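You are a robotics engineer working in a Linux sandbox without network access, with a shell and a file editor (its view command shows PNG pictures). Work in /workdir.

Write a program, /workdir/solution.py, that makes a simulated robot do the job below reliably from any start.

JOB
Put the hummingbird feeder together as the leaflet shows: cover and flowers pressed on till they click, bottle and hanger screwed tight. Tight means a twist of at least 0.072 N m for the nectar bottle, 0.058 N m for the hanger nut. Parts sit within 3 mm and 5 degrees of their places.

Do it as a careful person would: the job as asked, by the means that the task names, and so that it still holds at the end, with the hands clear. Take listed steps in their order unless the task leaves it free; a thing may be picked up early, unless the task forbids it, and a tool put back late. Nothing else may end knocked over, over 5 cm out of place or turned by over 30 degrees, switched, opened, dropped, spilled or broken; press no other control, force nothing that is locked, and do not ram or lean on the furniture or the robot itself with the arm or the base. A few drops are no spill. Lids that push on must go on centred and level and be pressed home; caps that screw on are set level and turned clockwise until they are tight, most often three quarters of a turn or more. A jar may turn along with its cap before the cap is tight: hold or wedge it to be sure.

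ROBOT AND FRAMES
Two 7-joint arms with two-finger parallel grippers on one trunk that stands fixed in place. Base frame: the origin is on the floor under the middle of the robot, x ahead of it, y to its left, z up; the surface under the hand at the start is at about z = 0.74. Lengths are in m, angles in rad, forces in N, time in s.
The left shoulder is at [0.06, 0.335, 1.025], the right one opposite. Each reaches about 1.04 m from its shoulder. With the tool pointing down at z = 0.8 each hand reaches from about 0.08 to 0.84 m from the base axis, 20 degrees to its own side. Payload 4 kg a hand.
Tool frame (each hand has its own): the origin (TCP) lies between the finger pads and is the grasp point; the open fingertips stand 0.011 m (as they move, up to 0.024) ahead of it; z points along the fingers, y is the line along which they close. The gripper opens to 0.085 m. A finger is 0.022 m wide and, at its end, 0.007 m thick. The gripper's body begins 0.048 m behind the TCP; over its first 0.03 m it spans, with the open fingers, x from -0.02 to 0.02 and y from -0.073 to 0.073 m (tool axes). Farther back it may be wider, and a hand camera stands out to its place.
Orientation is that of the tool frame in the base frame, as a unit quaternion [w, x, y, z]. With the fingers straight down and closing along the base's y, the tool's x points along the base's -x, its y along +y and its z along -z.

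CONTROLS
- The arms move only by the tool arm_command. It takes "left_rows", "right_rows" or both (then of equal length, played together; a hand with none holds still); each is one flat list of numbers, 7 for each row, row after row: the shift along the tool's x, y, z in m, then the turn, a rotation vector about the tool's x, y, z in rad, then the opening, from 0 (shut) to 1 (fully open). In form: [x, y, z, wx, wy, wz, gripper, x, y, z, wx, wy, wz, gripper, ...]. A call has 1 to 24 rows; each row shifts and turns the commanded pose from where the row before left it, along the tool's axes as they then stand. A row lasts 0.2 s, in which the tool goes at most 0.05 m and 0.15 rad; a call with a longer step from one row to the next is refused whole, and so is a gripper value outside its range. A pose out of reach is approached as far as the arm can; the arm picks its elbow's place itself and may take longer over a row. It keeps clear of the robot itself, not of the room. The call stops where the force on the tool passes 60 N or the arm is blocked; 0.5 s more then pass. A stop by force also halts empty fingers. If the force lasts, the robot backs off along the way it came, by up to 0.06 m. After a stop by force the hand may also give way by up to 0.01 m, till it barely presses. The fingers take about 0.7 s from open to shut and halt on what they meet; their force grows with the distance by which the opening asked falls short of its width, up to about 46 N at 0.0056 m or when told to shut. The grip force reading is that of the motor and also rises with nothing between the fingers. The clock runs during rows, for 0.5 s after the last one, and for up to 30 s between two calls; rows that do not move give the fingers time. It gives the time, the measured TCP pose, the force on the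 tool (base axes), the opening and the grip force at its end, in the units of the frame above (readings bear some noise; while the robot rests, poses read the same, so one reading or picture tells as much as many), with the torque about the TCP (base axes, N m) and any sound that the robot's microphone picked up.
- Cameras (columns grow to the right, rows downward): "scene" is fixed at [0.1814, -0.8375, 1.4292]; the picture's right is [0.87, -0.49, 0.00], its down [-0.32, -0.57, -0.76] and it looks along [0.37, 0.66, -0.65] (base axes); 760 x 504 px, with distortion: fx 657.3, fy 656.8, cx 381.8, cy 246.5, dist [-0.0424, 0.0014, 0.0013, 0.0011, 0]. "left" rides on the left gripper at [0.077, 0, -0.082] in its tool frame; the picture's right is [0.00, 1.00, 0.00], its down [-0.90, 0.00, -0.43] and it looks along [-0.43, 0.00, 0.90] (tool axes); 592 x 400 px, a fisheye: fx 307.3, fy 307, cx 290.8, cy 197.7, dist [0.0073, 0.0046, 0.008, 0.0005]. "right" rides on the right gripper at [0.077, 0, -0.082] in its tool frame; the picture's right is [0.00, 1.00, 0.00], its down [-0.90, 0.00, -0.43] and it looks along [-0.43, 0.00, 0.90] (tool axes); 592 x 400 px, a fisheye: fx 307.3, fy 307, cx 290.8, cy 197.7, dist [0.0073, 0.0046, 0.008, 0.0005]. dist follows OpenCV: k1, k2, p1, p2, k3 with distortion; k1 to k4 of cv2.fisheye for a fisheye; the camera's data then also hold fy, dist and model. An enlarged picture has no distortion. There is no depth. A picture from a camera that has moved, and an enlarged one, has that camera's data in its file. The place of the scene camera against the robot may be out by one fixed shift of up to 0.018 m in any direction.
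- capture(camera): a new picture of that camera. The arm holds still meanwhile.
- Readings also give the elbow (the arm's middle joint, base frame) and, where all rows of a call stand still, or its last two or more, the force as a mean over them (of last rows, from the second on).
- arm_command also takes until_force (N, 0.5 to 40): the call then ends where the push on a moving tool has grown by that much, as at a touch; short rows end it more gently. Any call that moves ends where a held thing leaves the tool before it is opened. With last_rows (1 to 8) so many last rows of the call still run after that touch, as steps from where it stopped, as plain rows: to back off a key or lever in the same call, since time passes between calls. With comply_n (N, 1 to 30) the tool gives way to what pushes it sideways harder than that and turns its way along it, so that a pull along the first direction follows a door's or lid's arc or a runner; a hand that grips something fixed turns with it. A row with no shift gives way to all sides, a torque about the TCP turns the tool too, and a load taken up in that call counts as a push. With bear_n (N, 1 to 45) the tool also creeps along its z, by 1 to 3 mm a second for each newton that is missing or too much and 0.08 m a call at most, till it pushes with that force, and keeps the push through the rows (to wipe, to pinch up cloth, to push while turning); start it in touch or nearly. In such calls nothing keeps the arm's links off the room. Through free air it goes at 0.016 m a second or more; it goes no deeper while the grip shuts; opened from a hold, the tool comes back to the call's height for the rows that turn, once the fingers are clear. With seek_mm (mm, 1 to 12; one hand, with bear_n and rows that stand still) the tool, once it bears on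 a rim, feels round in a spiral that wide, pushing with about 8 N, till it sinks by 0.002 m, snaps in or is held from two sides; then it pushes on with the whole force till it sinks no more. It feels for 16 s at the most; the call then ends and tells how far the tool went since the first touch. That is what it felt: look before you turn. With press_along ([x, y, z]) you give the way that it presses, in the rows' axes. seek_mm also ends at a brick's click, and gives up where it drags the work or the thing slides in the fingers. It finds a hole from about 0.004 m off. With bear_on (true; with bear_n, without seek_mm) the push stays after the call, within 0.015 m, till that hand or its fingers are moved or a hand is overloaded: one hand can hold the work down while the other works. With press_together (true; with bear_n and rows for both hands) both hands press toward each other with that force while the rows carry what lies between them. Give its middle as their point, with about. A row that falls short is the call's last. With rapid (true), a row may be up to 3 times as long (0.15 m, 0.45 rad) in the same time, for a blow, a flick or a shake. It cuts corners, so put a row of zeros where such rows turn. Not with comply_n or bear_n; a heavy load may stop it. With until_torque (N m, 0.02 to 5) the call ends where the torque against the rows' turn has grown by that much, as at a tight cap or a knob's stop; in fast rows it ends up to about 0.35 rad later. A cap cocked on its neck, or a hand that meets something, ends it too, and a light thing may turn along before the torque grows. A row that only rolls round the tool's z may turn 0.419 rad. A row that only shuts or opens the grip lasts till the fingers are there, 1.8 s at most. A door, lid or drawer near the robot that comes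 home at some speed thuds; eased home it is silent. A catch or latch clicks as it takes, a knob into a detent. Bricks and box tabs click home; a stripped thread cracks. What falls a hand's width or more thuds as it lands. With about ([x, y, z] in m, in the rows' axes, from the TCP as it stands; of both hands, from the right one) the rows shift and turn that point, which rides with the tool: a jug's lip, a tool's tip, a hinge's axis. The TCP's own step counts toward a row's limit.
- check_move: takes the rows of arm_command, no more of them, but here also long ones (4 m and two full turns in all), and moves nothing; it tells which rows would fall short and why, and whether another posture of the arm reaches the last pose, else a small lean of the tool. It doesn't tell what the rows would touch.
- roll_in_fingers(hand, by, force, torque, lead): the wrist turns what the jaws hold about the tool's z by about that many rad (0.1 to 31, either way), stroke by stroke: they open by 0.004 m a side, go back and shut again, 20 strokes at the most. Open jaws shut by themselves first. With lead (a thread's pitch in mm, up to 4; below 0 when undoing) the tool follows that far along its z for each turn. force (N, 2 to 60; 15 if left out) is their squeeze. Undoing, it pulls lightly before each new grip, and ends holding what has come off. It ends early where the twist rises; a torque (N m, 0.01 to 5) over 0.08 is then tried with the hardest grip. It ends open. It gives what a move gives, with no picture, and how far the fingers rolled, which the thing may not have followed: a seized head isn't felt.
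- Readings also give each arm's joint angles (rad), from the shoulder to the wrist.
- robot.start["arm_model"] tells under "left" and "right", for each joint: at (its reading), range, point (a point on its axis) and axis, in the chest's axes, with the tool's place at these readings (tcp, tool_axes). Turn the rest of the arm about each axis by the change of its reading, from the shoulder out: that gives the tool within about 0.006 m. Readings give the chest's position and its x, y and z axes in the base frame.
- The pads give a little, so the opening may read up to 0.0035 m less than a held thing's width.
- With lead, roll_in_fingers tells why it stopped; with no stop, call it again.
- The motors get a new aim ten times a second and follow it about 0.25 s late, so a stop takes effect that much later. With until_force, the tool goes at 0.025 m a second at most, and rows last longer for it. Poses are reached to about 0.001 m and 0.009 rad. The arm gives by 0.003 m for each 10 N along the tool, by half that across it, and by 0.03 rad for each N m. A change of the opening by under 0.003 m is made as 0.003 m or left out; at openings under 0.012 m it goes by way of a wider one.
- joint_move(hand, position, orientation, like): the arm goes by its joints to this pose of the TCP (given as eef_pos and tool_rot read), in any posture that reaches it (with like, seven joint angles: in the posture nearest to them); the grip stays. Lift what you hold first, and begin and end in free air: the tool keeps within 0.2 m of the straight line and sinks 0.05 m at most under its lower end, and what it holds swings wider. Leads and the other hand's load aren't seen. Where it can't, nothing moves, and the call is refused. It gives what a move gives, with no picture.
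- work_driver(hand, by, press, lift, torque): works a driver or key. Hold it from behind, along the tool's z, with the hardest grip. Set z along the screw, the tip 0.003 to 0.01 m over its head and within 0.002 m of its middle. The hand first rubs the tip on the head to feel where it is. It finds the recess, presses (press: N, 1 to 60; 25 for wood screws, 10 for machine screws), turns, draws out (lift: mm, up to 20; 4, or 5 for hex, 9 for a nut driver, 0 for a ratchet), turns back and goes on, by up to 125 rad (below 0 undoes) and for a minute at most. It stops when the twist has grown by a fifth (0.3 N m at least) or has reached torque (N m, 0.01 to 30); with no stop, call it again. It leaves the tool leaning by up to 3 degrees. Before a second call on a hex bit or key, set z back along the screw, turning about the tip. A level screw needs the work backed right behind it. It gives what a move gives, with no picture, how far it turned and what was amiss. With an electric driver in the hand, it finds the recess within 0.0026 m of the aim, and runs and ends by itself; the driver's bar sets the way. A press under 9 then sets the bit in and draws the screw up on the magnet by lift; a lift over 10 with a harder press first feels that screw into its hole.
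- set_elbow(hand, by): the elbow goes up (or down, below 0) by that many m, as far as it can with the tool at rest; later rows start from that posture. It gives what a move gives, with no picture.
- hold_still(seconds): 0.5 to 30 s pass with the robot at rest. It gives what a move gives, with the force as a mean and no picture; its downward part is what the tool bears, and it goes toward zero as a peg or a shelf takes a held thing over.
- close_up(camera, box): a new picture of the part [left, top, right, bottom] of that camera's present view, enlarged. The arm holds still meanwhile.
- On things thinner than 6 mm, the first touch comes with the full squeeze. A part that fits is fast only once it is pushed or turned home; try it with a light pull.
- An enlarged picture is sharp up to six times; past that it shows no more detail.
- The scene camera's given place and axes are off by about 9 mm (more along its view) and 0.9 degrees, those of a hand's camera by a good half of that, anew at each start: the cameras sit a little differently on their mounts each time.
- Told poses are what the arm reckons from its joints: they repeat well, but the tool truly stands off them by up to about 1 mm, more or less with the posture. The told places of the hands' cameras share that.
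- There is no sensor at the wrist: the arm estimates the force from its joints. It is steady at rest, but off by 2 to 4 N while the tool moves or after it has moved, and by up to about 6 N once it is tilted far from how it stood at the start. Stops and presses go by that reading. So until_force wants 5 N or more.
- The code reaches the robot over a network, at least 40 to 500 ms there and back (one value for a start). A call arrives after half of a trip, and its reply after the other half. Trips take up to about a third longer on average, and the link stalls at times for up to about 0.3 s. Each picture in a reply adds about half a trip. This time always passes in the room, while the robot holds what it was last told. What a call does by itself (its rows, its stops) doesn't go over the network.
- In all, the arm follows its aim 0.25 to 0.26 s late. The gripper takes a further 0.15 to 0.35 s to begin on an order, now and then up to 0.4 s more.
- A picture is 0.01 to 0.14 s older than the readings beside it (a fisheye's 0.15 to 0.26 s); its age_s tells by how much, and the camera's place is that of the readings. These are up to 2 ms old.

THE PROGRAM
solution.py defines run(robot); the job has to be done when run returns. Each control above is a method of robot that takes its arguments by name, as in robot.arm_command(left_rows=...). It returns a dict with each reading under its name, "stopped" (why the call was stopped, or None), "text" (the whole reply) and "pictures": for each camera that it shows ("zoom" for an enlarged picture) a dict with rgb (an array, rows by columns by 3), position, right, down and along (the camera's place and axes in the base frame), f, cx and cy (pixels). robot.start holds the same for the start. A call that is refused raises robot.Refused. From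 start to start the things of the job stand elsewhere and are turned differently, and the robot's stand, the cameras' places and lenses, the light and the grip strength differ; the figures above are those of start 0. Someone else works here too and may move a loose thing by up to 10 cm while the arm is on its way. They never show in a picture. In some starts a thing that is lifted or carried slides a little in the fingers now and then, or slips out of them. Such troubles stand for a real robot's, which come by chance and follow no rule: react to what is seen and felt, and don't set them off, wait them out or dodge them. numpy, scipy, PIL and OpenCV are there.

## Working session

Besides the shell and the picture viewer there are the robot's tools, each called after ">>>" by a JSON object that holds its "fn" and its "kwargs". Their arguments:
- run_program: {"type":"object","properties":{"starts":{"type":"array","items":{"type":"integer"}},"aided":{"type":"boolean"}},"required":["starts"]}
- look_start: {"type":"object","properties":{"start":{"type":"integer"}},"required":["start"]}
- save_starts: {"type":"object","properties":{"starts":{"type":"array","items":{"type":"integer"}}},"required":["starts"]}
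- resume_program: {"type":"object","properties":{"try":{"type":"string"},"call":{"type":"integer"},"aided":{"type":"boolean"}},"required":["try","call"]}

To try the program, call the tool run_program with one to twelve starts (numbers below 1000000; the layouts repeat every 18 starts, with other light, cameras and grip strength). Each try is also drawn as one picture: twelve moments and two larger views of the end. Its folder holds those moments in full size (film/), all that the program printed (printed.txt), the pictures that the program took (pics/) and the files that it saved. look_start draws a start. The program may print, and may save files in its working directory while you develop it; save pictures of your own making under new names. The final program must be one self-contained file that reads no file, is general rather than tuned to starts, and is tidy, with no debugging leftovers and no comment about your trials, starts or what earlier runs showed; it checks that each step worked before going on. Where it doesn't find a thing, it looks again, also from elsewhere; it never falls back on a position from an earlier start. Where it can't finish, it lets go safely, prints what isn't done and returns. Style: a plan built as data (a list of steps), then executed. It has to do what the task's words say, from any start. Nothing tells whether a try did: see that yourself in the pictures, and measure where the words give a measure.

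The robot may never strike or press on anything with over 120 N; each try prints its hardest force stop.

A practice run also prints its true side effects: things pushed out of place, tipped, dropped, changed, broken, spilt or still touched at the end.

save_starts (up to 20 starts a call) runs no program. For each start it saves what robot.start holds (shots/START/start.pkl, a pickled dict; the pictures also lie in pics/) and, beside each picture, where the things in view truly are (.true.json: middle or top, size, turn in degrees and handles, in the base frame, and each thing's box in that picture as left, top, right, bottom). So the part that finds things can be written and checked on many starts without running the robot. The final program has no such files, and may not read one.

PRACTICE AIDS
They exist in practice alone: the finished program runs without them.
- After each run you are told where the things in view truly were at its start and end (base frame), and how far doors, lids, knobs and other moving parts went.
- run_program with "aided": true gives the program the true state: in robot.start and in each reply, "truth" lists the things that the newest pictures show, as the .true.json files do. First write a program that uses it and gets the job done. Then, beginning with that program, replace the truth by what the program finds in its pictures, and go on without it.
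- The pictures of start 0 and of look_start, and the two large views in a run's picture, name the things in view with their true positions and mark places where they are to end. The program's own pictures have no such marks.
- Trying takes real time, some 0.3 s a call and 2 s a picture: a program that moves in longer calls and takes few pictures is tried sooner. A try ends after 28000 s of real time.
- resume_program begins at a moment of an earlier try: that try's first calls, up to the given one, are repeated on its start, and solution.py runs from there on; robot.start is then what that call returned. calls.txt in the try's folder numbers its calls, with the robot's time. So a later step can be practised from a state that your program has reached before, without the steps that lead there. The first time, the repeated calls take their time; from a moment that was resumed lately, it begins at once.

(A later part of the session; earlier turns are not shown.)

```bash
cd /workdir; wc -l dev/src/*.py; cat dev/src/a_head.py
```

```text
  352 dev/src/a_head.py
  445 dev/src/b_vision.py
  263 dev/src/c_arm.py
  421 dev/src/d_bench.py
  323 dev/src/e_job.py
 1804 total
"""Puts the hummingbird feeder together, in the order of its leaflet.

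The hand cameras find the parts by laying outlines of their known shapes over the pictures.
Each part is measured again in the fingers, next to its seat, before it goes in, and each
step is checked by depth, sound, torque and a last picture before the next one begins.
"""
import itertools
from collections import Counter, namedtuple
from contextlib import suppress

import cv2
import numpy as np
from numpy.linalg import inv, norm
from scipy.ndimage import gaussian_filter1d, maximum_filter1d
from scipy.spatial.transform import Rotation

MM = 0.001
DEG = np.pi / 180
TABLE = 0.74
UP = np.array([0.0, 0.0, 1.0])

# One step of the job. The part is aimed by the "guide" features of the feeder, which it sees
# from "aside" mm beside its seat. The heights are those of its foot, in mm over the table:
# "clear" on the rim of what it goes onto, "entered" once it is past that, "seat" at home.
# "twist" is the torque that counts as tight.
Step = namedtuple("Step", "action kind guide aside clear entered seat twist", defaults=[None] * 6)

PLAN = [
    Step("site", "basin"),
    Step("rest", "ring", ("basin",), 0, 28, 11, 6),
    Step("snap", "cover", ("basin", "perch"), 80, 28, 25, 21),
    *[Step("snap", "flower", ("hole", "dot"), 5, 31.2, 27, 21)] * 6,
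    Step("tamp", "seal", ("dot",), 20, 52.5, 60, 32),
    Step("screw", "bottle", ("dot",), 45, 52.5, 50.5, 40, 0.072),
    Step("rest", "guard", ("tip",), 72, 204, 147, 142),
    Step("rest", "moat", ("tip",), 38, 204, 181, 176),
    Step("screw", "nut", ("tip",), 20, 204, 202, 195.5, 0.058),
]

# How a part is held, in mm: its width in the jaws, their opening on the way in, the height
# on its axis that the pads cross, how far the tips go past that, the height they must stay
# over, the radius of the wall if it is pinched by its rim, and the opening asked to hold it.
Grip = namedtuple("Grip", "width opening height past floor rim shut", defaults=[None, 0, 0])

TOP_GRIPS = {
    "basin": Grip(3.2, 20, 22, 8, 8, rim=58.6),
    "ring": Grip(5.4, 16, 9, 4.5, 1, rim=84.9),
    "cover": Grip(49.2, 63, 22, 9, 11.5),
    "flower": Grip(24, 35, 18.5, 5.5, 12.5),
    "seal": Grip(29, 48, 4, 3.6, 0.2, shut=29),
    "bottle": Grip(24.4, 40, 117, 3.5, 113),
    "guard": Grip(25.6, 42, 29, 5, 22),
    "moat": Grip(44.2, 58, 11, 5, 1.5),
    "nut": Grip(4.9, 38, 27, 8, 17),
}
SIDE_GRIPS = {"bottle": Grip(56, 74, 68, 12), "nut": Grip(21.2, 35, 3, 7)}

TAMPING = 7 * MM
ATTEMPTS = 8


class Setback(Exception):
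    """Something did not go as intended; the step is taken up again after a fresh look."""


class NoWay(Setback):
    """No pose for the task is both free and within reach. No load has been moved."""


# ------------------------------------------------------------------------------- geometry

def turn(vector):
    return Rotation.from_rotvec(vector).as_matrix()


def turn_vector(axes):
    return Rotation.from_matrix(axes).as_rotvec()


def pose(position=(0, 0, 0), axes=np.eye(3)):
    result = np.eye(4)
    result[:3, :3], result[:3, 3] = axes, position
    return result


def shifted(place, by):
    return pose(place[:3, 3] + by, place[:3, :3])


def backed(tool, distance):
    return shifted(tool, -distance * tool[:3, 2])


def turned_about(point, vector):
    axes = turn(vector)
    return pose(point - axes @ point, axes)


def apply(place, points):
    return points @ place[:3, :3].T + place[:3, 3]


def angle(a, b):
    return np.arctan2(norm(np.cross(a, b)), np.dot(a, b))


def swing(a, b):
    """The shortest turn that takes direction a to direction b."""
    axis = np.cross(a, b)
    return axis / max(norm(axis), 1e-12) * angle(a, b)


def difference(a, b):
    """Distance and angle between two poses."""
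    return norm(a[:3, 3] - b[:3, 3]), norm(turn_vector(a[:3, :3].T @ b[:3, :3]))


def between(a, b, share):
    return pose(a[:3, 3] + share * (b - a)[:3, 3],
                a[:3, :3] @ turn(share * turn_vector(a[:3, :3].T @ b[:3, :3])))


def wrap(value):
    return (value + np.pi) % (2 * np.pi) - np.pi


def ramp(value, low, high):
    return max(0.0, (value - low) / (high - low))


def heading(yaw):
    return np.array([np.cos(yaw), np.sin(yaw), 0.0])


def ahead_of(tool):
    """The level direction in which the hand's camera looks."""
    return turn(swing(tool[:3, 2], -UP)) @ -tool[:3, 0]


def downward(yaw, tilt=0.0):
    """Tool axes: the camera looks towards the heading yaw, the fingers lean that way by tilt."""
    return turn(yaw * UP) @ turn([0, -tilt, 0]) @ np.diag([-1.0, 1.0, -1.0])


# --------------------------------------------------------------------------------- shapes
# A shape is a list of convex pieces, given in mm round the part's own upright axis.

Piece = namedtuple("Piece", "tag colour points level")


def piece(tag, colour, points, level=None):
    points = np.array(points, float) * MM
    return Piece(tag, colour, points, points[:, 2].mean() if level is None else level * MM)


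def spots(radius, count, phase=0.0):
    around = phase + np.arange(count) * 2 * np.pi / count
    return radius * np.stack([np.cos(around), np.sin(around)], axis=1)


def block(tag, colour, *spans):
    lines = [np.linspace(a, b, 2 + int(abs(b - a) / 21)) for a, b in spans]
    return piece(tag, colour, list(itertools.product(*lines)))


def round_piece(tag, colour, profile, centre=(0, 0), level=None):
    """A turned piece with the profile [(radius, height), ...]."""
    corners = int(np.clip(12 + max(r for r, _ in profile), 16, 72))
    return piece(tag, colour, [(*(centre + spot), z) for r, z in profile
                               for spot in spots(r, corners)], level)


def hoop(tag, colour, radii, heights, count=36):
    return [piece(tag, colour, [(r * np.cos(a), r * np.sin(a), z) for r in radii for z in heights
                                for a in (k + np.array([0, 0.5, 1])) * 2 * np.pi / count])
            for k in range(count)]


def petal(way):
    rings = ((5.3, 6.75, 12.6), (6.9, 6.5, 21.5), (6.9, 5.7, 22.2))
    return piece("flower", "yellow", [(*(out * way + spot), z) for out, radius, z in rings
                                      for spot in spots(radius, 18)])


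def spoke(yaw):
    corners = np.array(list(itertools.product((64, 83), (-2.5, 2.5), (4, 9))))
    return piece("spoke", "green", corners @ turn(yaw * UP).T)


def eyelet_side(index):
    return piece("nut", "yellow", [
        ((11.1 + out) * np.cos(a), across, 26 + (11.1 + out) * np.sin(a))
        for a in (index * 30 * DEG, (index + 1) * 30 * DEG) for out, across in spots(2.46, 8)])


SHAPES = {
    "basin": [round_piece("basin", "red", [(66.1, 0), (66.1, 6)]),
              round_piece("basin", "red", [(60.2, 6), (60.2, 15.3)], level=7),
              round_piece("basin", "red", [(60.2, 15.3), (60.2, 26.8), (59.2, 28)])],
    "ring": [*hoop("perch", "green", (82.7, 87.5), (4.8, 14.1)),
             *hoop("collar", "green", (61.4, 65.3), (0, 8.7)),
             *[spoke((30 + 60 * k) * DEG) for k in range(6)]],
    "cover": [round_piece("cover", "red", [(64, 0), (64, 9.2), (63, 10.2)]),
              *[round_piece("hole", "dark", [(5.1, 10.2)], centre) for centre in spots(45, 6)],
              round_piece("cover", "red", [(24.6, 10.2), (24.6, 31.5)])],
    "flower": [round_piece("flower", "yellow", [(3.6, 0), (4.3, 4), (4.4, 13)], level=11),
               *[petal(way) for way in spots(1, 5, 18 * DEG)],
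               round_piece("dot", "dark", [(2.53, 16.4)], level=22),
               round_piece("bore", "dark", [(1.6, 0)])],
    "seal": hoop("seal", "white", (12, 19), (8,), 16),
    "bottle": [round_piece("glass", "glass", [(15.8, 0), (15.8, 16)]),
               round_piece("glass", "glass", [(15.8, 16), (24.7, 34)]),
               *[round_piece("glass", "glass", [(24.7, z), (24.7, z + 17)])
                 for z in range(34, 100, 17)],
               round_piece("cap", "red", [(28.75, 100.2), (28.75, 109), (19.8, 111.8)]),
               round_piece("cap", "red", [(12, 111.8), (12, 120)]),
               *[round_piece("rod", "yellow", [(3.9, z), (3.9, z + 4.25)])
                 for z in np.arange(120, 154, 4.25)],
               round_piece("tip", "yellow", [(3.9, 154), (3.9, 161), (2.8, 164)])],
    "guard": [round_piece("guard", "green", [(55.9, 0), (55.9, 4.1), (12.8, 22)]),
              round_piece("guard", "green", [(12.8, 22), (12.8, 34)], level=33)],
    "moat": [round_piece("moat", "red", [(22.1, 0), (22.1, 19.6)], level=19.6)],
    "nut": [round_piece("nut", "yellow", [(10.6, 0), (10.6, 11.5), (6, 14)]),
            *[eyelet_side(k) for k in range(12)]],
    "holder": [block("holder", "brown", (x, x + 12.5), (y, y + 12.5), (0, 18))
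               for x in np.arange(-50, 50, 12.5) for y in np.arange(-75, 75, 12.5)],
}

# The tilts, in degrees, at which a part comes to rest, and the turn that leaves it alike.
RESTS = {"flower": (0, 57, 90, 180), "bottle": (89.5, 0), "nut": (108.8, 0)}
PERIODS = {"ring": 60, "cover": 60, "flower": 72, "nut": 180, "holder": 180}
COLOURS = {"basin": "red", "cover": "red", "moat": "red", "bottle": "red", "ring": "green",
           "guard": "green", "holder": "brown", "flower": "yellow", "nut": "yellow",
           "seal": "white"}

# Clear or mirroring pieces, whose outline shows only from the side.
FAINT = ("glass", "rod")


class Body:
    """A shape at a pose."""

    def __init__(self, kind, place, pieces=None):
        self.kind, self.place = kind, place
        self.pieces = SHAPES[kind] if pieces is None else pieces

    def at(self, place):
        return Body(self.kind, place, self.pieces)

    @property
    def position(self):
        return self.place[:3, 3]

    @property
    def axis(self):
        return self.place[:3, 2]

    @property
    def tilt(self):
        return angle(self.axis, UP)

    @property
    def radius(self):
        return max(norm(part.points[:, :2], axis=1).max() for part in self.pieces)

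    @property
    def size(self):
        return norm(self.points() - self.middle(), axis=1).max()

    @property
    def bottom(self):
        return min(self.points()[:, 2].min(), self.position[2])

    def points(self, colour=None):
        return apply(self.place, np.vstack([p.points for p in self.pieces
                                            if colour in (None, p.colour)]))

    def middle(self, colour=None):
        points = self.points(colour)
        return (points.min(axis=0) + points.max(axis=0)) / 2

    def columns(self):
        """Upright cylinders round the pieces, as rows of x, y, radius and top."""
        rows = []
        for part in self.pieces:
            points = apply(self.place, part.points)
            centre = points[:, :2].mean(axis=0)
            wall = 3.5 * MM if part.colour == "glass" else 0
            rows.append([*centre, norm(points[:, :2] - centre, axis=1).max() + wall,
                         points[:, 2].max() + wall])
        return np.array(rows)

    def spun(self, by):
        return self.at(self.place @ pose(axes=turn(by * UP)))

    def centred(self, point):
        return self.at(shifted(self.place, point - self.middle()))

    def squashed(self, share):
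        """This body, given in a tool's frame, pressed together by the fingers."""
        squash = self.place[:3, :3].T @ np.diag([1, share, 1]) @ self.place[:3, :3]
        return Body(self.kind, self.place,
                    [part._replace(points=part.points @ squash) for part in self.pieces])

    def only(self, keep):
        return Body(self.kind, self.place, list(filter(keep, self.pieces)))

    def centres(self, tag):
        return [p.points[:, :2].mean(axis=0) for p in self.pieces if p.tag == tag]

    def joined(self, other, tag=None):
        """This body with another one fixed to it. A hole that the other one fills is left out."""
        local = inv(self.place) @ other.place
        own = [p for p in self.pieces
               if p.tag != "hole" or norm((p.points.mean(axis=0) - local[:3, 3])[:2]) > 5 * MM]
        return Body(self.kind, self.place, own + [
            Piece(tag or p.tag, p.colour, apply(local, p.points), p.level + local[2, 3])
            for p in other.pieces if p.tag != "spoke"])


def fingertip(opening):
    """How far the fingertips stand ahead of the TCP."""
    return np.sqrt(0.0571 ** 2 - (opening / 2 - 0.0049) ** 2) - 0.0326


def hand_shape(opening, closing_to=None):
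    """The gripper in its tool frame; the tips are taken as far out as they come in closing."""
    half = opening / 2 / MM
    tip = fingertip(closing_to or opening) / MM
    pieces = [block("palm", "hand", (-20, 20), (-42, 42), (-100, -48)),
              block("rear", "hand", (65, 100), (-13, 13), (-115, -80)),
              block("rear", "hand", (-55, -37), (-20, 20), (-118, -80)),
              block("rear", "hand", (35, 81), (-45, 45), (-160, -140)),
              *[piece("rear", "hand", [(*spot, z) for spot in spots(48, 14)])
                for z in range(-360, -100, 28)]]
    for side in (1, -1):
        for tag, thickness, across, along in (("finger", 11, (0, 7), (-38, 0)),
                                              ("finger", 9, (6, 13), (-44, -6)),
                                              ("palm", 18, (-4, 32), (-75, -42))):
            pieces.append(block(tag, "hand", (-thickness, thickness),
                                side * (half + np.array(across)), tip + np.array(along)))
    return pieces


def leaflet_shape(width):
    """The leaflet leans back along x from its foot, which runs along y."""
    edges = np.linspace(0, width / MM, 2 + int(width / 0.02))
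    return [piece("leaflet", "white", [(x, y, z) for x in (back, back + 20) for y in ends
                                       for z in (0, min(270, 1.8 * x))])
            for back in range(0, 200, 20) for ends in zip(edges, edges[1:])]
```

```bash
cd /workdir; cat dev/src/c_arm.py
```

```text
# ----------------------------------------------------------------------------------- arms

FULL_OPENING = 0.085
WRIST = 0.3095
HOME_JOINTS = [-0.75, 0.22, -0.68, 1.72, 0.14, 1.25, 1.61]


class Link:
    """The line to the robot. It keeps the newest readings and counts the clicks heard."""

    def __init__(self, robot):
        self.robot, self.readings = robot, robot.start
        self.clicks, self.at_rest = 0, True

    def call(self, control, **arguments):
        try:
            reply = getattr(self.robot, control)(**arguments)
        except self.robot.Refused as refusal:
            raise Setback(f"{control} was refused: {refusal}") from None
        if "left_eef_pos" in reply:
            self.readings, self.at_rest = reply, control == "hold_still"
        heard = str(reply.get("heard"))
        self.clicks += heard.count("snap") + heard.count("click") - heard.count("pop")
        return reply

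    def picture(self, control, **arguments):
        """A picture is older than its pose, so the arms have to come to rest before it."""
        if not self.at_rest:
            self.call("hold_still", seconds=0.7)
        pictures = self.call(control, **arguments)["pictures"]
        return pictures.get("zoom") or pictures[arguments["camera"]]


class Arm:
    """One arm with its gripper, its camera and the load that it holds (in its tool frame)."""

    def __init__(self, link, name):
        self.link, self.name = link, name
        self.side = 1 if name == "left" else -1
        self.shoulder = np.array([0.06, 0.335 * self.side, 1.025])
        self.home = pose((0.38, 0.46 * self.side, 1.06), downward(self.side * 90 * DEG))
        self.eye = Eye(link.readings["pictures"][name])
        self.aim, self.opening = self.tool, FULL_OPENING
        self.load = self.grip = None

    def reading(self, name):
        return np.array(self.link.readings[f"{self.name}_{name}"])

    @property
    def tool(self):
        axes = Rotation.from_quat(np.roll(self.reading("tool_rot"), -1)).as_matrix()
        return pose(self.reading("eef_pos"), axes)

    @property
    def width(self):
        return float(self.reading("gripper_width"))

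    @property
    def held(self):
        """The load in the base frame."""
        return self.load.at(self.tool @ self.load.place)

    def points(self, opening=None):
        """Points on the hand and its load, in the tool frame."""
        parts = [part.points for part in hand_shape(opening or self.width)]
        return np.vstack(parts + ([self.load.points()[::3]] if self.load else []))

    def posture(self, tool):
        """A pose's lean from the vertical, its yaw, and that yaw from the wrist's mid-range."""
        ahead = ahead_of(tool)
        wrist = backed(tool, WRIST)[:3, 3] - self.shoulder
        middle = np.arctan2(wrist[1], wrist[0]) + self.side * 163 * DEG
        twist = wrap(np.arctan2(ahead[1], ahead[0]) - middle)
        return swing(-UP, tool[:3, 2]), middle + twist, twist

    def serves(self, spot, reach=0.655):
        """Whether the hand can work upright over a spot on the table."""
        return norm((spot - self.shoulder)[:2]) < reach and -self.side * spot[1] < 0.16

    def winding(self):
        """The whole turn, if any, by which the wrist is wound past what its pose tells."""
        by_joint = -self.side * self.reading("joint angles")[6] - self.posture(self.aim)[2]
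        return by_joint - wrap(by_joint)

    def strain(self, tool):
        """0 for an easy pose, 1 at the end of the arm's range."""
        reach = norm(backed(tool, WRIST)[:3, 3] - self.shoulder)
        return max(ramp(reach, 0.67, 0.728), ramp(reach, 0.32, 0.26),
                   ramp(abs(self.posture(tool)[2]), 115 * DEG, 168 * DEG),
                   ramp(-self.side * tool[1, 3], 0.08, 0.25))

    def rows(self, poses, pace, turn_pace):
        rows, here = [], self.aim
        for target in poses:
            distance, bend = difference(here, target)
            count = max(1, int(np.ceil(max(distance / pace, bend / turn_pace))))
            step = (target[:3, 3] - here[:3, 3]) / count
            vector = turn_vector(here[:3, :3].T @ target[:3, :3]) / count
            for _ in range(count):
                rows.append([*(step @ here[:3, :3]), *vector, self.opening / FULL_OPENING])
                here = pose(here[:3, 3] + step, here[:3, :3] @ turn(vector))
        return rows

    def send(self, control, rows, **options):
        options[f"{self.name}_rows"] = np.ravel(rows).tolist()
        return self.link.call(control, **options)

    def can_reach(self, poses):
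        rows = self.rows(poses, np.inf, np.inf)
        return "every row is in reach" in self.send("check_move", rows)["text"]

    def move(self, *poses, pace=0.048, **options):
        """Goes through the poses in straight lines. Tells whether it ended at a touch."""
        for _ in range(2):
            rows, stop = self.rows(poses, pace, 0.145), None
            while rows and not stop:
                stop, rows = self.send("arm_command", rows[:24], **options)["stopped"], rows[24:]
            distance, bend = difference(self.tool, poses[-1])
            self.aim, poses = self.tool, poses[-1:]
            if stop and "left the tool" in stop:
                self.load = None
                raise Setback("the part slipped out of the fingers")
            if stop and not ("seek_mm" in options or "as much as was asked" in stop):
                raise Setback(stop)
            if stop or "bear_n" in options:
                return bool(stop)
            if distance < 1.5 * MM and bend < 1 * DEG:
                self.aim = between(self.tool, poses[-1], 0.5)
            if distance < 6 * MM and bend < 4 * DEG:
                return False
            if distance > 0.02:
                break
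        raise Setback(f"the {self.name} arm fell short")

    def centre(self, point):
        """Corrects the last move till the load, or else the TCP, is right over a point."""
        for _ in range(2):
            error = (point - (self.held.position if self.load else self.tool[:3, 3])) * [1, 1, 0]
            if norm(error) > 0.3 * MM:
                self.move(shifted(self.aim, error))

    def press(self, force, rows=8, **options):
        """Bears straight down with that force."""
        along = (-UP @ self.aim[:3, :3]).tolist()
        self.move(*[self.aim] * rows, bear_n=force, press_along=along, **options)

    def set_opening(self, opening):
        self.opening = opening
        self.move(self.aim)

    def close(self, grip, kind):
        self.set_opening(grip.shut * MM)
        if abs(self.width / MM - grip.width) > min(3.2, 0.7 * grip.width):
            raise Setback(f"the fingers missed the {kind}")

    def swing_home(self):
        """Goes home by the joints, which also brings the arm into its usual posture."""
        quaternion = np.roll(Rotation.from_matrix(self.home[:3, :3]).as_quat(), 1)
        self.link.call("joint_move", hand=self.name, position=self.home[:3, 3].tolist(),
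                       orientation=quaternion.tolist(), like=HOME_JOINTS)
        self.aim = self.tool

    def twist(self):
        """The torque that ebbs away while the hand rests: it has turned at least that hard."""
        first = self.reading("wrist_torque")[2]
        self.link.call("hold_still", seconds=3)
        self.link.call("hold_still", seconds=0.5)
        return first - self.reading("wrist_torque")[2]

    def capture(self):
        return View(self.link.picture("capture", camera=self.name), self.eye, self.width)

    def zoom(self, points, margin):
        """An enlarged picture of these points and a margin round them."""
        camera = self.tool @ CAMERA @ self.eye.mount
        pixels = project(self.eye.lens, camera, points)
        low, high = pixels.min(axis=0), pixels.max(axis=0)
        scale = self.eye.lens["f"] / norm(points.mean(axis=0) - camera[:3, 3])
        half = np.maximum((high - low) / 2 + margin * scale, 50)
        box = np.clip([(low + high) / 2 - half, (low + high) / 2 + half], 0,
                      self.eye.lens["rgb"].shape[1::-1])
        if np.any(box[1] - box[0] < 30):
            raise Setback("the part is out of the camera's view")
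        picture = self.link.picture("close_up", camera=self.name, box=box.astype(int).ravel().tolist())
        return View(picture, self.eye, self.width)


# ----------------------------------------------------------------------------- free space

def nearby(columns, points, margin):
    """The columns that come within a margin of the points' bounding box."""
    low, high = points.min(axis=0) - margin, points.max(axis=0) + margin
    outside = np.maximum(low[:2] - columns[:, :2], columns[:, :2] - high[:2]).max(axis=1)
    return columns[(outside < columns[:, 2]) & (columns[:, 3] > low[2])]


def gaps(points, columns):
    """How far each point is beside each column, and how far over it."""
    beside = np.hypot(points[:, :1] - columns[:, 0], points[:, 1:2] - columns[:, 1])
    return beside - columns[:, 2], points[:, 2:] - columns[:, 3]


def clearance(points, columns, enough=0.04):
    beside, over = gaps(points, nearby(columns, points, enough))
    return np.min(np.maximum(beside, over), initial=enough)


def lift_needed(points, columns):
    beside, over = gaps(points, nearby(columns, points, 0.018))
    return max(0.0, 0.018 - np.min(over[beside < 0.012], initial=points[:, 2].min() - TABLE))


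def lifted_path(arm, corners, points, columns):
    """Poses through the corners (position, lean, yaw), raised over what stands in the way.

    They come with a cost for strain, for length and for carrying a load high or over things.
    """
    states = [corners[0]]
    for first, last in zip(corners, corners[1:]):
        change = last - first
        rows = max(norm(change[:3]) / 0.04, (norm(change[3:6]) + abs(change[6])) / 0.14)
        states += list(np.linspace(first, last, 2 * int(rows) + 3)[1:])
    poses = [pose(state[:3], turn(state[3:6]) @ downward(state[6])) for state in states]
    lifts = np.array([lift_needed(apply(tool, points), columns) for tool in poses])
    levels = np.array([tool[2, 3] for tool in poses])
    needed = maximum_filter1d(np.where(lifts > 0, levels + lifts, 0), 5)
    heights = np.maximum(levels, needed)
    heights = np.minimum(np.maximum.accumulate(heights),
                         np.maximum.accumulate(heights[::-1])[::-1])
    path = [shifted(tool, rise * UP) for tool, rise in zip(poses, heights - levels)][::2]
    cost = max(map(arm.strain, path)) + len(path) / 100
    if not arm.load:
        return path, cost + 4 * (heights - levels).max()
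    middles = np.array([apply(tool, arm.load.middle()) for tool in poses])
    under = np.where(gaps(middles, columns)[0] < 0.01, columns[:, 3] - TABLE, 0)
    return path, cost + 2 * under.max(axis=1, initial=0).sum() + 0.3 * (heights - levels.min()).sum()


def route(arm, goal, columns, opening=None, detours=()):
    """Poses that take the hand and its load to the goal without touching anything."""
    start, end = (np.hstack([tool[:3, 3], *arm.posture(tool)[:2]]) for tool in (arm.aim, goal))
    start[6] += arm.winding()
    points = arm.points(opening and max(opening, arm.width))
    inward = np.array([0.42, 0.15 * arm.side, max(start[2], end[2])])
    ways = [[start, end]] + [[start, np.hstack([spot, start[3:]]), np.hstack([spot, end[3:]]), end]
                             for spot in (start[:3], end[:3], inward)]
    for spot in detours:
        before, after = norm(spot[:2] - start[:2]), norm(end[:2] - spot[:2])
        corner = (start * after + end * before) / (before + after)
        ways.append([start, np.hstack([spot[:2], min(start[2], end[2]), corner[3:]]), end])
    paths = []
    for corners in ways:
        paths.append(lifted_path(arm, corners, points, columns))
        if paths[-1][1] < max(arm.strain(arm.aim), arm.strain(goal)) + (0.2 if arm.load else 0.6):
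            break
    path = min(paths, key=lambda entry: entry[1])[0]
    if path[0][2, 3] > start[2] + MM:
        path.insert(0, path[0])
    if path[-1][2, 3] > end[2] + MM:
        path += [path[-1], goal]
    return path
```

```bash
cd /workdir; cat dev/src/d_bench.py
```

```text
# ------------------------------------------------------------------------------ the bench

YAWS = np.arange(24) * 15 * DEG

# Places from which the left hand surveys the table, as x, y, yaw and tilt; the right hand
# takes their mirror images. Those after the first two serve when a part is still missing.
LOOK_OUTS = [(0.64, 0.27, 5, 18), (0.46, 0.30, 5, 0), (0.50, 0.16, 75, 0), (0.60, 0.36, 150, 0),
             (0.42, 0.10, 170, 0), (0.68, 0.12, 10, 15)]

# Views that calibrate a camera: the wrist's yaw, distance, slant and the aim beside the target.
CALIBRATION_VIEWS = [(-120, 0.32, 40, 0), (-90, 0.2, 25, 0.1), (-40, 0.18, 20, -0.09),
                     (40, 0.34, 3, 0), (80, 0.18, 25, 0.09), (120, 0.2, 28, -0.09)]

# A way to do something: the arm travels to the stage and goes on through the poses.
Option = namedtuple("Option", "cost arm stage poses detail", defaults=[(), None])


def vantage(point, yaw, distance, slant):
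    """The tool pose whose camera sees the point from that far and that slant from above."""
    axes = downward(yaw, max(0.0, slant - 28 * DEG))
    camera = point + distance * (np.cos(slant) * UP - np.sin(slant) * heading(yaw))
    return pose(camera - axes @ CAMERA[:3, 3], axes)


def holding(load, yaw, foot, up=None):
    """The tool pose that stands the load upright (or with its direction up) at that point."""
    axes = downward(yaw)
    axes = turn(swing(axes @ (load.axis if up is None else up), UP)) @ axes
    return pose(foot - axes @ load.position, axes)


def stroke(tool, axis, count):
    """Poses along a clockwise half turn about the vertical through a point."""
    return [turned_about(axis, -by * UP) @ tool for by in np.linspace(0, np.pi, count)]


def gripping(point, axes, grip, past):
    """The tool pose whose closed fingertips stand so many mm past a point."""
    return backed(pose(point, axes), fingertip(grip.width * MM) - past * MM)


def grasps(part, grip, tight):
    """The tool poses for a grip on a part, with their costs; in a tight spot shallow ones too."""
    sideways = grip.floor is None
    if sideways:
        slants = range(60, 121, 6) if part.kind == "bottle" else range(78, 121, 6)
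    elif is_tumbled(part):
        slants = range(-180, 180, 9)
    else:
        slants = range(-24, 25, 6)
    spins = {"nut": (90, 270) if sideways else (0, 180),
             "ring": [30 + 60 * k + d for k in range(6) for d in (-12, 0, 12)]}
    for spin, slant in itertools.product(spins.get(part.kind, range(0, 360, 15)), slants):
        frame = part.place @ pose(axes=turn(spin * DEG * UP))
        axes = frame[:3, :3] @ turn([0, slant * DEG, 0]) @ downward(0)
        tilt, askew = angle(axes[:, 2], -UP), abs(slant - 90 * sideways) * DEG
        if tilt > 56 * DEG or abs(axes[2, 1]) > 0.3:
            continue
        past = grip.past
        if not sideways and askew < 25 * DEG:
            past = min(past, (grip.height - grip.floor - 11 * np.sin(askew)) / np.cos(askew))
        for rim, short in itertools.product({grip.rim, -grip.rim}, (0, 2, 4) if tight else (0,)):
            point = apply(frame, np.array([0, rim, grip.height]) * MM)
            tool = gripping(point, axes, grip, past - short)
            cost = 2 * askew + 0.5 * tilt + 2 * abs(axes[2, 1]) + 0.2 * short
            yield cost, tool
            if sideways:
                yield cost + 1.5, tool @ pose(axes=turn(np.pi * UP))


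class Bench:
    """The things on the table as last seen, and the two arms that handle them."""

    def __init__(self, robot):
        self.link = Link(robot)
        self.arms = [Arm(self.link, name) for name in ("left", "right")]
        self.things, self.charts = [], []
        self.area = np.zeros((0, 1, 2), np.float32)

    def other(self, arm):
        return self.arms[arm is self.arms[0]]

    def all_of(self, kind):
        return [body for body in self.things if body.kind == kind]

    def missing(self, wanted):
        return wanted - Counter(body.kind for body in self.things)

    def inside(self, spot):
        """How far a spot lies inside the area over which things have been seen to stand."""
        return cv2.pointPolygonTest(self.area, tuple(map(float, spot[:2])), True)

    def replace(self, old, new):
        self.things[self.things.index(old)] = new
        return new

    def columns(self, arm=None, without=()):
        """What stands in the way of an arm."""
        bodies = [body for body in self.things if body not in without]
        if arm and self.other(arm).load:
            bodies.append(Body("hand", self.other(arm).tool, hand_shape(self.other(arm).width)))
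        return np.vstack([np.zeros((0, 4))] + [body.columns() for body in bodies])

    # Getting about

    def travel(self, arm, goal):
        arm.move(*route(arm, goal, self.columns(arm)))

    def detours(self, arm):
        """Spots over the table by which a load can be taken round the feeder."""
        if not arm.load or arm.grip.rim:
            return []
        around = [feeder.position + (0.115 + arm.load.radius) * heading(yaw)
                  for feeder in self.all_of("basin") for yaw in YAWS[::2]]
        return [spot for spot in around if self.inside(spot) > 0]

    def park(self, arm):
        if difference(arm.tool, arm.home)[0] > 0.02:
            self.travel(arm, arm.home)

    def approach(self, options, points, without=(), room=0.008, opening=None):
        """Takes the best option that leaves the points room and is in reach, up to its stage."""
        obstacles = {arm: self.columns(arm, without) for arm in self.arms}
        ranked = []
        for option in options:
            arm, poses = option.arm, [option.stage, *option.poses]
            strain = max(map(arm.strain, poses))
            if strain >= 1:
                continue
            clouds = [apply(tool, points) for tool in poses]
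            gap = min(clearance(cloud, obstacles[arm]) for cloud in clouds)
            if gap > room / 8 and min(cloud[:, 2].min() for cloud in clouds) > TABLE - MM / 2:
                effort = (0.3 * difference(arm.aim, option.stage)[0]
                          + 0.06 * abs(arm.posture(arm.aim)[1] - arm.posture(option.stage)[1]))
                ranked.append((option.cost + strain + 2 * ramp(gap, room, 0) + effort, option))
        refused = {arm: [] for arm in self.arms}
        for _, option in sorted(ranked, key=lambda entry: entry[0]):
            arm, stage = option.arm, option.stage
            if len(refused[arm]) > 12 or any(difference(stage, tool)[1] < 12 * DEG
                                             for tool in refused[arm]):
                continue
            if not self.other(arm).load:
                self.park(self.other(arm))
            path = route(arm, stage, self.columns(arm), opening, self.detours(arm))
            if arm.can_reach([*path[::-1 - len(path) // 14][::-1], *option.poses]):
                arm.opening = opening or arm.opening
                arm.move(*path)
                return option
            refused[arm].append(stage)
        raise NoWay("no free way within reach")

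    # Looking

    def survey(self, wanted):
        """Finds the wanted things anew. Gives each with the picture that it was found in."""
        sightings, self.charts = {}, []
        for number, (x, y, yaw, tilt) in enumerate(LOOK_OUTS):
            for arm in self.arms:
                if number < 2 or self.missing(wanted):
                    if number >= 2:
                        self.park(self.other(arm))
                    arm.opening = FULL_OPENING
                    self.travel(arm, pose((x, y * arm.side, 1.06),
                                          downward(yaw * arm.side * DEG, tilt * DEG)))
                    sightings.update(self.scan(arm, wanted))
        standing = self.columns()[:, None, :2].astype(np.float32)
        if len(standing):
            self.area = cv2.convexHull(np.vstack([self.area, standing]))
        return sightings

    def scan(self, arm, wanted):
        """Looks closely at each patch of colour that no known thing accounts for."""
        chart = TableMap(arm.capture())
        self.charts.append(chart)
        leaflet = chart.leaflet()
        self.things += [leaflet] if leaflet else []
        cut = cv2.dilate(chart.hidden.astype(np.uint8), np.ones((3, 3))) > 0
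        for colour in dict.fromkeys(COLOURS.values()):
            tried = chart.hidden | chart.covered(self.all_of("leaflet"), 4)
            while True:
                kinds = [kind for kind in self.missing(wanted) if COLOURS[kind] == colour]
                known = [body for body in self.things if body.kind != "leaflet"
                         and (colour, body.kind) != ("white", "flower")]
                patches = chart.patches(colour, tried | chart.covered(known, 3))
                if not (kinds and patches):
                    break
                found = None if (patches[0] & cut).any() else self.examine(arm, patches[0], kinds)
                if found:
                    self.things.append(found[0])
                    yield found
                else:
                    tried = tried | patches[0]

    def examine(self, arm, patch, kinds):
        """Which of these parts makes a patch of colour, and the picture that shows it."""
        spot = GRID[patch].mean(axis=0)
        size = norm(GRID[patch] - spot, axis=1).max()
        if size > 3 * max(Body(kind, np.eye(4)).radius for kind in kinds):
            return None
        view = arm.zoom(GRID[patch], 0.1 if "bottle" in kinds and size < 0.06 else 0.03)
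        guesses = [guess for kind in kinds for guess in resting(kind, spot)]
        body = best_match(candidates(view, guesses, max(0.03, 0.6 * size)))
        if body is None or is_tumbled(body) or self.has_twin(body) or any(
                norm((body.middle() - other.position)[:2]) < 0.6 * other.radius
                for other in self.all_of("basin") + self.all_of("holder")):
            return None
        return body, view

    def has_twin(self, body):
        return any(norm(body.middle() - twin.middle()) < 0.015 for twin in self.all_of(body.kind))

    def showing(self, colour):
        """What the known things show of a colour."""
        shown = [body.only(lambda p: p.colour in (colour, "glass") or p.tag == "leaflet")
                 for body in self.things]
        return [body for body in shown if body.pieces]

    def leads(self, kind):
        """Spots where the survey saw a part's colour on or among other things, likeliest first."""
        colour, seen = COLOURS[kind], []
        for chart in self.charts:
            for patch in chart.patches(colour, chart.hidden | chart.covered(self.showing(colour), 3)):
                spot = GRID[patch].mean(axis=0)
                size = norm(GRID[patch] - spot, axis=1).max()
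                if size < 4 * Body(kind, np.eye(4)).radius and self.inside(spot) > -0.12:
                    seen.append((patch.sum(), spot))
        leads = []
        for _, spot in best_first((sum(area for area, other in seen if norm(other - spot) < 0.03), spot)
                                  for _, spot in seen):
            if all(norm(spot - other) > 0.05 for other in leads):
                leads.append(spot)
        return leads[:3]

    def look_from(self, point, distances, slants, arms, cost=lambda yaw: 0):
        """Takes a camera to where it sees a point from such a distance and slant."""
        options = [Option(cost(yaw) + rank / 10, arm, vantage(point, yaw, distance, slant * DEG))
                   for rank, (distance, slant) in enumerate(itertools.product(distances, slants))
                   for yaw in YAWS for arm in arms]
        return self.approach(options, arms[0].points(FULL_OPENING), room=0.04,
                             opening=FULL_OPENING).arm

    def search(self, kind, spot, reach, hints=()):
        """Looks from two sides for a part that may lie any way, also on other things."""
        margin = reach + Body(kind, np.eye(4)).size
        spot, distances = spot + 0.01 * UP, (0.2 + margin, 0.28 + margin)
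        arm = self.look_from(spot, distances, (22, 12, 32), self.arms)
        views, first = [arm.zoom(spot[None], margin)], ahead_of(arm.tool)
        self.look_from(spot, distances, (22, 12, 32), [arm],
                       lambda yaw: 2 * max(-0.5, heading(yaw) @ first))
        views.append(arm.zoom(spot[None], margin))
        body = recognise_astray(views, kind, spot, reach, self.showing(COLOURS[kind]), hints)
        if body and not self.has_twin(body):
            self.things.append(body)
            return body
        return None

    def calibrate(self, arm):
        """Finds how the camera sits on its mount from pictures of a large part from all round."""
        large = [body for body in self.things if body.kind in ("basin", "ring", "cover")]
        if not large:
            raise Setback("none of the large parts is to be seen")
        target = min(large, key=lambda body: norm((body.position - arm.shoulder)[:2])
                     - 0.08 * (body.kind == "basin"))
        level = pose([*target.position[:2], TABLE],
                     turn(swing(target.axis, UP)) @ target.place[:3, :3])
        target, views = self.replace(target, target.at(level)), []
        _, yaw, off_middle = arm.posture(pose(target.position, downward(0)))
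        for twist, distance, slant, beside in CALIBRATION_VIEWS:
            options = []
            for turned, more, steeper, share in itertools.product((-20, 0, 20), (0, 0.06),
                                                                  (-15, 0, 15), (1, 0.5, 0)):
                way = yaw - off_middle + (twist + turned) * arm.side * DEG
                point = target.middle() + share * beside * heading(way + np.pi / 2)
                cost = abs(turned) / 40 + more * 4 + abs(steeper) / 20 + 2 * (1 - share)
                options.append(Option(cost, arm, vantage(point, way, distance + more,
                                                         (slant + steeper) * DEG)))
            self.approach(options, arm.points(), room=0.04)
            views.append(arm.zoom(target.points(), 0.015))
        match = align(views, target, (8, 8, 0.3, 0.1, 0.1, 5 if target.kind in PERIODS else 0.01),
                      reaches=(12, 5, 2.5, 1.2, 0.8), mount_slack=(5, 5, 5, 0.6, 0.6, 0.6))
        if not trusted(match, 0.7):
            arm.eye.mount = np.eye(4)
            raise Setback(f"the {arm.name} camera's pictures do not agree")
        arm.eye.calibrated = True
        self.replace(target, match.body)

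    def locate(self, arm, part):
        """Measures a part from just over it."""
        view, matches = arm.zoom(part.points(), 0.02), []
        if part.bottom < TABLE + 3 * MM and not is_tumbled(part):
            matches = candidates(view, resting(part.kind, part.middle(COLOURS[part.kind])), 0.02)
        if not any(trusted(match, 0.8) for match in matches):
            matches.append(follow(view, part, (4, 4, 4, 3, 3, 4), pose(part.middle(), downward(0))))
        seen = best_match(matches, 0.45)
        if seen is None:
            raise Setback(f"the {part.kind} is no longer where it was")
        return self.replace(part, seen)

    # Handling

    def reach_for(self, part, arms, to_screw):
        """Takes one of the arms, which come with a cost each, to just before a grip on the part."""
        grip = grip_for(part)
        for tight in (False, True):
            opening = (grip.opening + grip.width + 2) / 2 * MM if tight else grip.opening * MM
            options = [Option(cost + arms[arm], arm, backed(tool, 0.06),
                              [backed(tool, 0.025), *stroke(tool, part.position, 1 + 4 * to_screw)])
                       for cost, tool in grasps(part, grip, tight) for arm in arms]
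            points = np.vstack([piece.points for piece in hand_shape(opening, grip.width * MM)])
            with suppress(NoWay):
                return self.approach(options, points, [part], 0.004 if tight else 0.008, opening)
        raise NoWay(f"no hand can get at the {part.kind}")

    def pick(self, part, preferred=(), to_screw=False):
        """Closes a free hand on the part, by its side if it is a lying bottle or nut."""
        if is_tumbled(part):
            self.things.remove(part)
            part = self.search(part.kind, part.middle(), 0.025, [part])
            if part is None:
                raise Setback("a flower that has fallen over is not to be made out")
        arms = {arm: 0 if arm in preferred else 1 for arm in self.arms if not arm.load}
        arm = self.reach_for(part, arms, to_screw).arm
        part = self.locate(arm, part)
        grip, grasp = grip_for(part), self.reach_for(part, {arm: 0}, to_screw).poses[1]
        arm.move(grasp, until_force=10)
        if difference(arm.tool, grasp)[0] > 2.5 * MM:
            raise Setback(f"the fingers met something on their way to the {part.kind}")
        arm.close(grip, part.kind)
        self.things.remove(part)
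        arm.load, arm.grip = part.at(inv(arm.tool) @ part.place), grip
        if grip.shut:
            arm.load = arm.load.squashed((arm.width + 0.5 * MM) / (2 * part.radius))
        return arm

    def draw_out(self, arm):
        """Slides the load out from under anything that overhangs it."""
        points, columns = arm.held.points() + 3 * MM * UP, self.columns(arm)
        if clearance(points, columns[columns[:, 3] > points[:, 2].max()]) < 1.5 * MM:
            shift = max(map(heading, YAWS), key=lambda way: clearance(points + 0.02 * way, columns))
            if clearance(points + 0.02 * shift, columns) > 1.5 * MM:
                raised = shifted(arm.aim, 3 * MM * UP)
                arm.move(raised, shifted(raised, 0.02 * shift), pace=0.005)

    def release(self, arm, distance=0.05):
        """Opens the fingers and draws them back. Gives the part as it was held last."""
        part, arm.load = Body(arm.load.kind, arm.held.place), None
        arm.set_opening(arm.grip.opening * MM)
        arm.move(backed(arm.aim, distance))
        return part

    def open_spots(self, without=()):
        """Spots well inside the area that the things span, with the room round each."""
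        cells = GRID[::5, ::5].reshape(-1, 3) * [1, 1, 0] + TABLE * UP
        columns = self.columns(without=without)
        return [(cell, gaps(cell[None], columns)[0].min()) for cell in cells
                if self.inside(cell) > 0.045]

    def free_places(self, part, takers):
        """Places near a part where it can lie free and one of these arms gets at it."""
        here, size = part.middle(), part.size
        scored = [(-norm(cell - here) - 3 * max(0, size + 0.05 - room), cell)
                  for cell, room in self.open_spots()
                  if room > size + 0.012 and any(arm.serves(cell, 0.68) for arm in takers)]
        return [cell for _, cell in best_first(scored)[:160:8]]

    def put_down(self, arm, places):
        """Sets the load on the table, as nearly upright as the hand can."""
        load, points = arm.load, arm.points(arm.grip.opening * MM)
        slant = angle(load.axis, -UP)
        tilt = min(RESTS.get(load.kind, (0,)),
                   key=lambda rest: rest + 999 * (abs(slant - rest * DEG) > 55 * DEG)) * DEG
        up = turn(swing(load.axis, -UP) * tilt / max(slant, 1e-9)) @ load.axis
        options = []
        for (rank, place), yaw in itertools.product(enumerate(places), YAWS):
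            tool = holding(load, yaw, place, up)
            set_down = load.at(tool @ load.place)
            lowest = min(set_down.bottom, apply(tool, points)[:, 2].min())
            tool = shifted(tool, [*(place - set_down.middle())[:2], TABLE - lowest])
            options.append(Option(rank / 20, arm, shifted(tool, 0.025 * UP),
                                  [tool, backed(tool, 0.05)]))
        self.approach(options, points, room=0.02)
        return self.lower(arm)

    def lower(self, arm):
        """Lowers the load straight down and lets go of it where it touches."""
        arm.move(shifted(arm.aim, (TABLE - 8 * MM - arm.held.bottom) * UP), until_force=5, pace=0.004)
        self.things.append(self.release(arm))
        return self.things[-1]

    def hand_over(self, giver, feeder):
        """Holds the load upright over free table for the other hand to take from above."""
        taker, load = self.other(giver), giver.load
        top = TOP_GRIPS[load.kind].height * MM + 0.08
        options = []
        for x, y, height in itertools.product(np.arange(0.38, 0.64, 0.06), np.arange(-0.2, 0.3, 0.1),
                                              (0.87, 0.92, 1.0)):
            foot = np.array([x, y * giver.side, height - giver.grip.height * MM])
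            waiting = pose(foot + top * UP, downward(taker.side * 163 * DEG))
            if norm((foot - feeder.position)[:2]) > 0.17 and taker.strain(waiting) < 0.7:
                tools = [holding(load, yaw, foot) for yaw in YAWS]
                options += [Option(6 * height + taker.strain(waiting), giver, tool,
                                   [backed(tool, 0.1)]) for tool in tools
                            if angle(tool[:3, 2] * [1, 1, 0], heading(-giver.side * 60 * DEG)) < 32 * DEG]
        self.approach(options, giver.points(FULL_OPENING), room=0.04)
        self.things.append(giver.held)
        self.pick(self.things[-1])
        self.release(giver, 0.1)
        self.park(giver)
        return taker


def is_tumbled(part):
    """Whether it is a flower that has fallen over: one picture does not tell how it lies."""
    return part.kind == "flower" and part.tilt > 10 * DEG


def grip_for(part):
    lying = part.tilt > 45 * DEG and part.kind in SIDE_GRIPS
    return (SIDE_GRIPS if lying else TOP_GRIPS)[part.kind]
```

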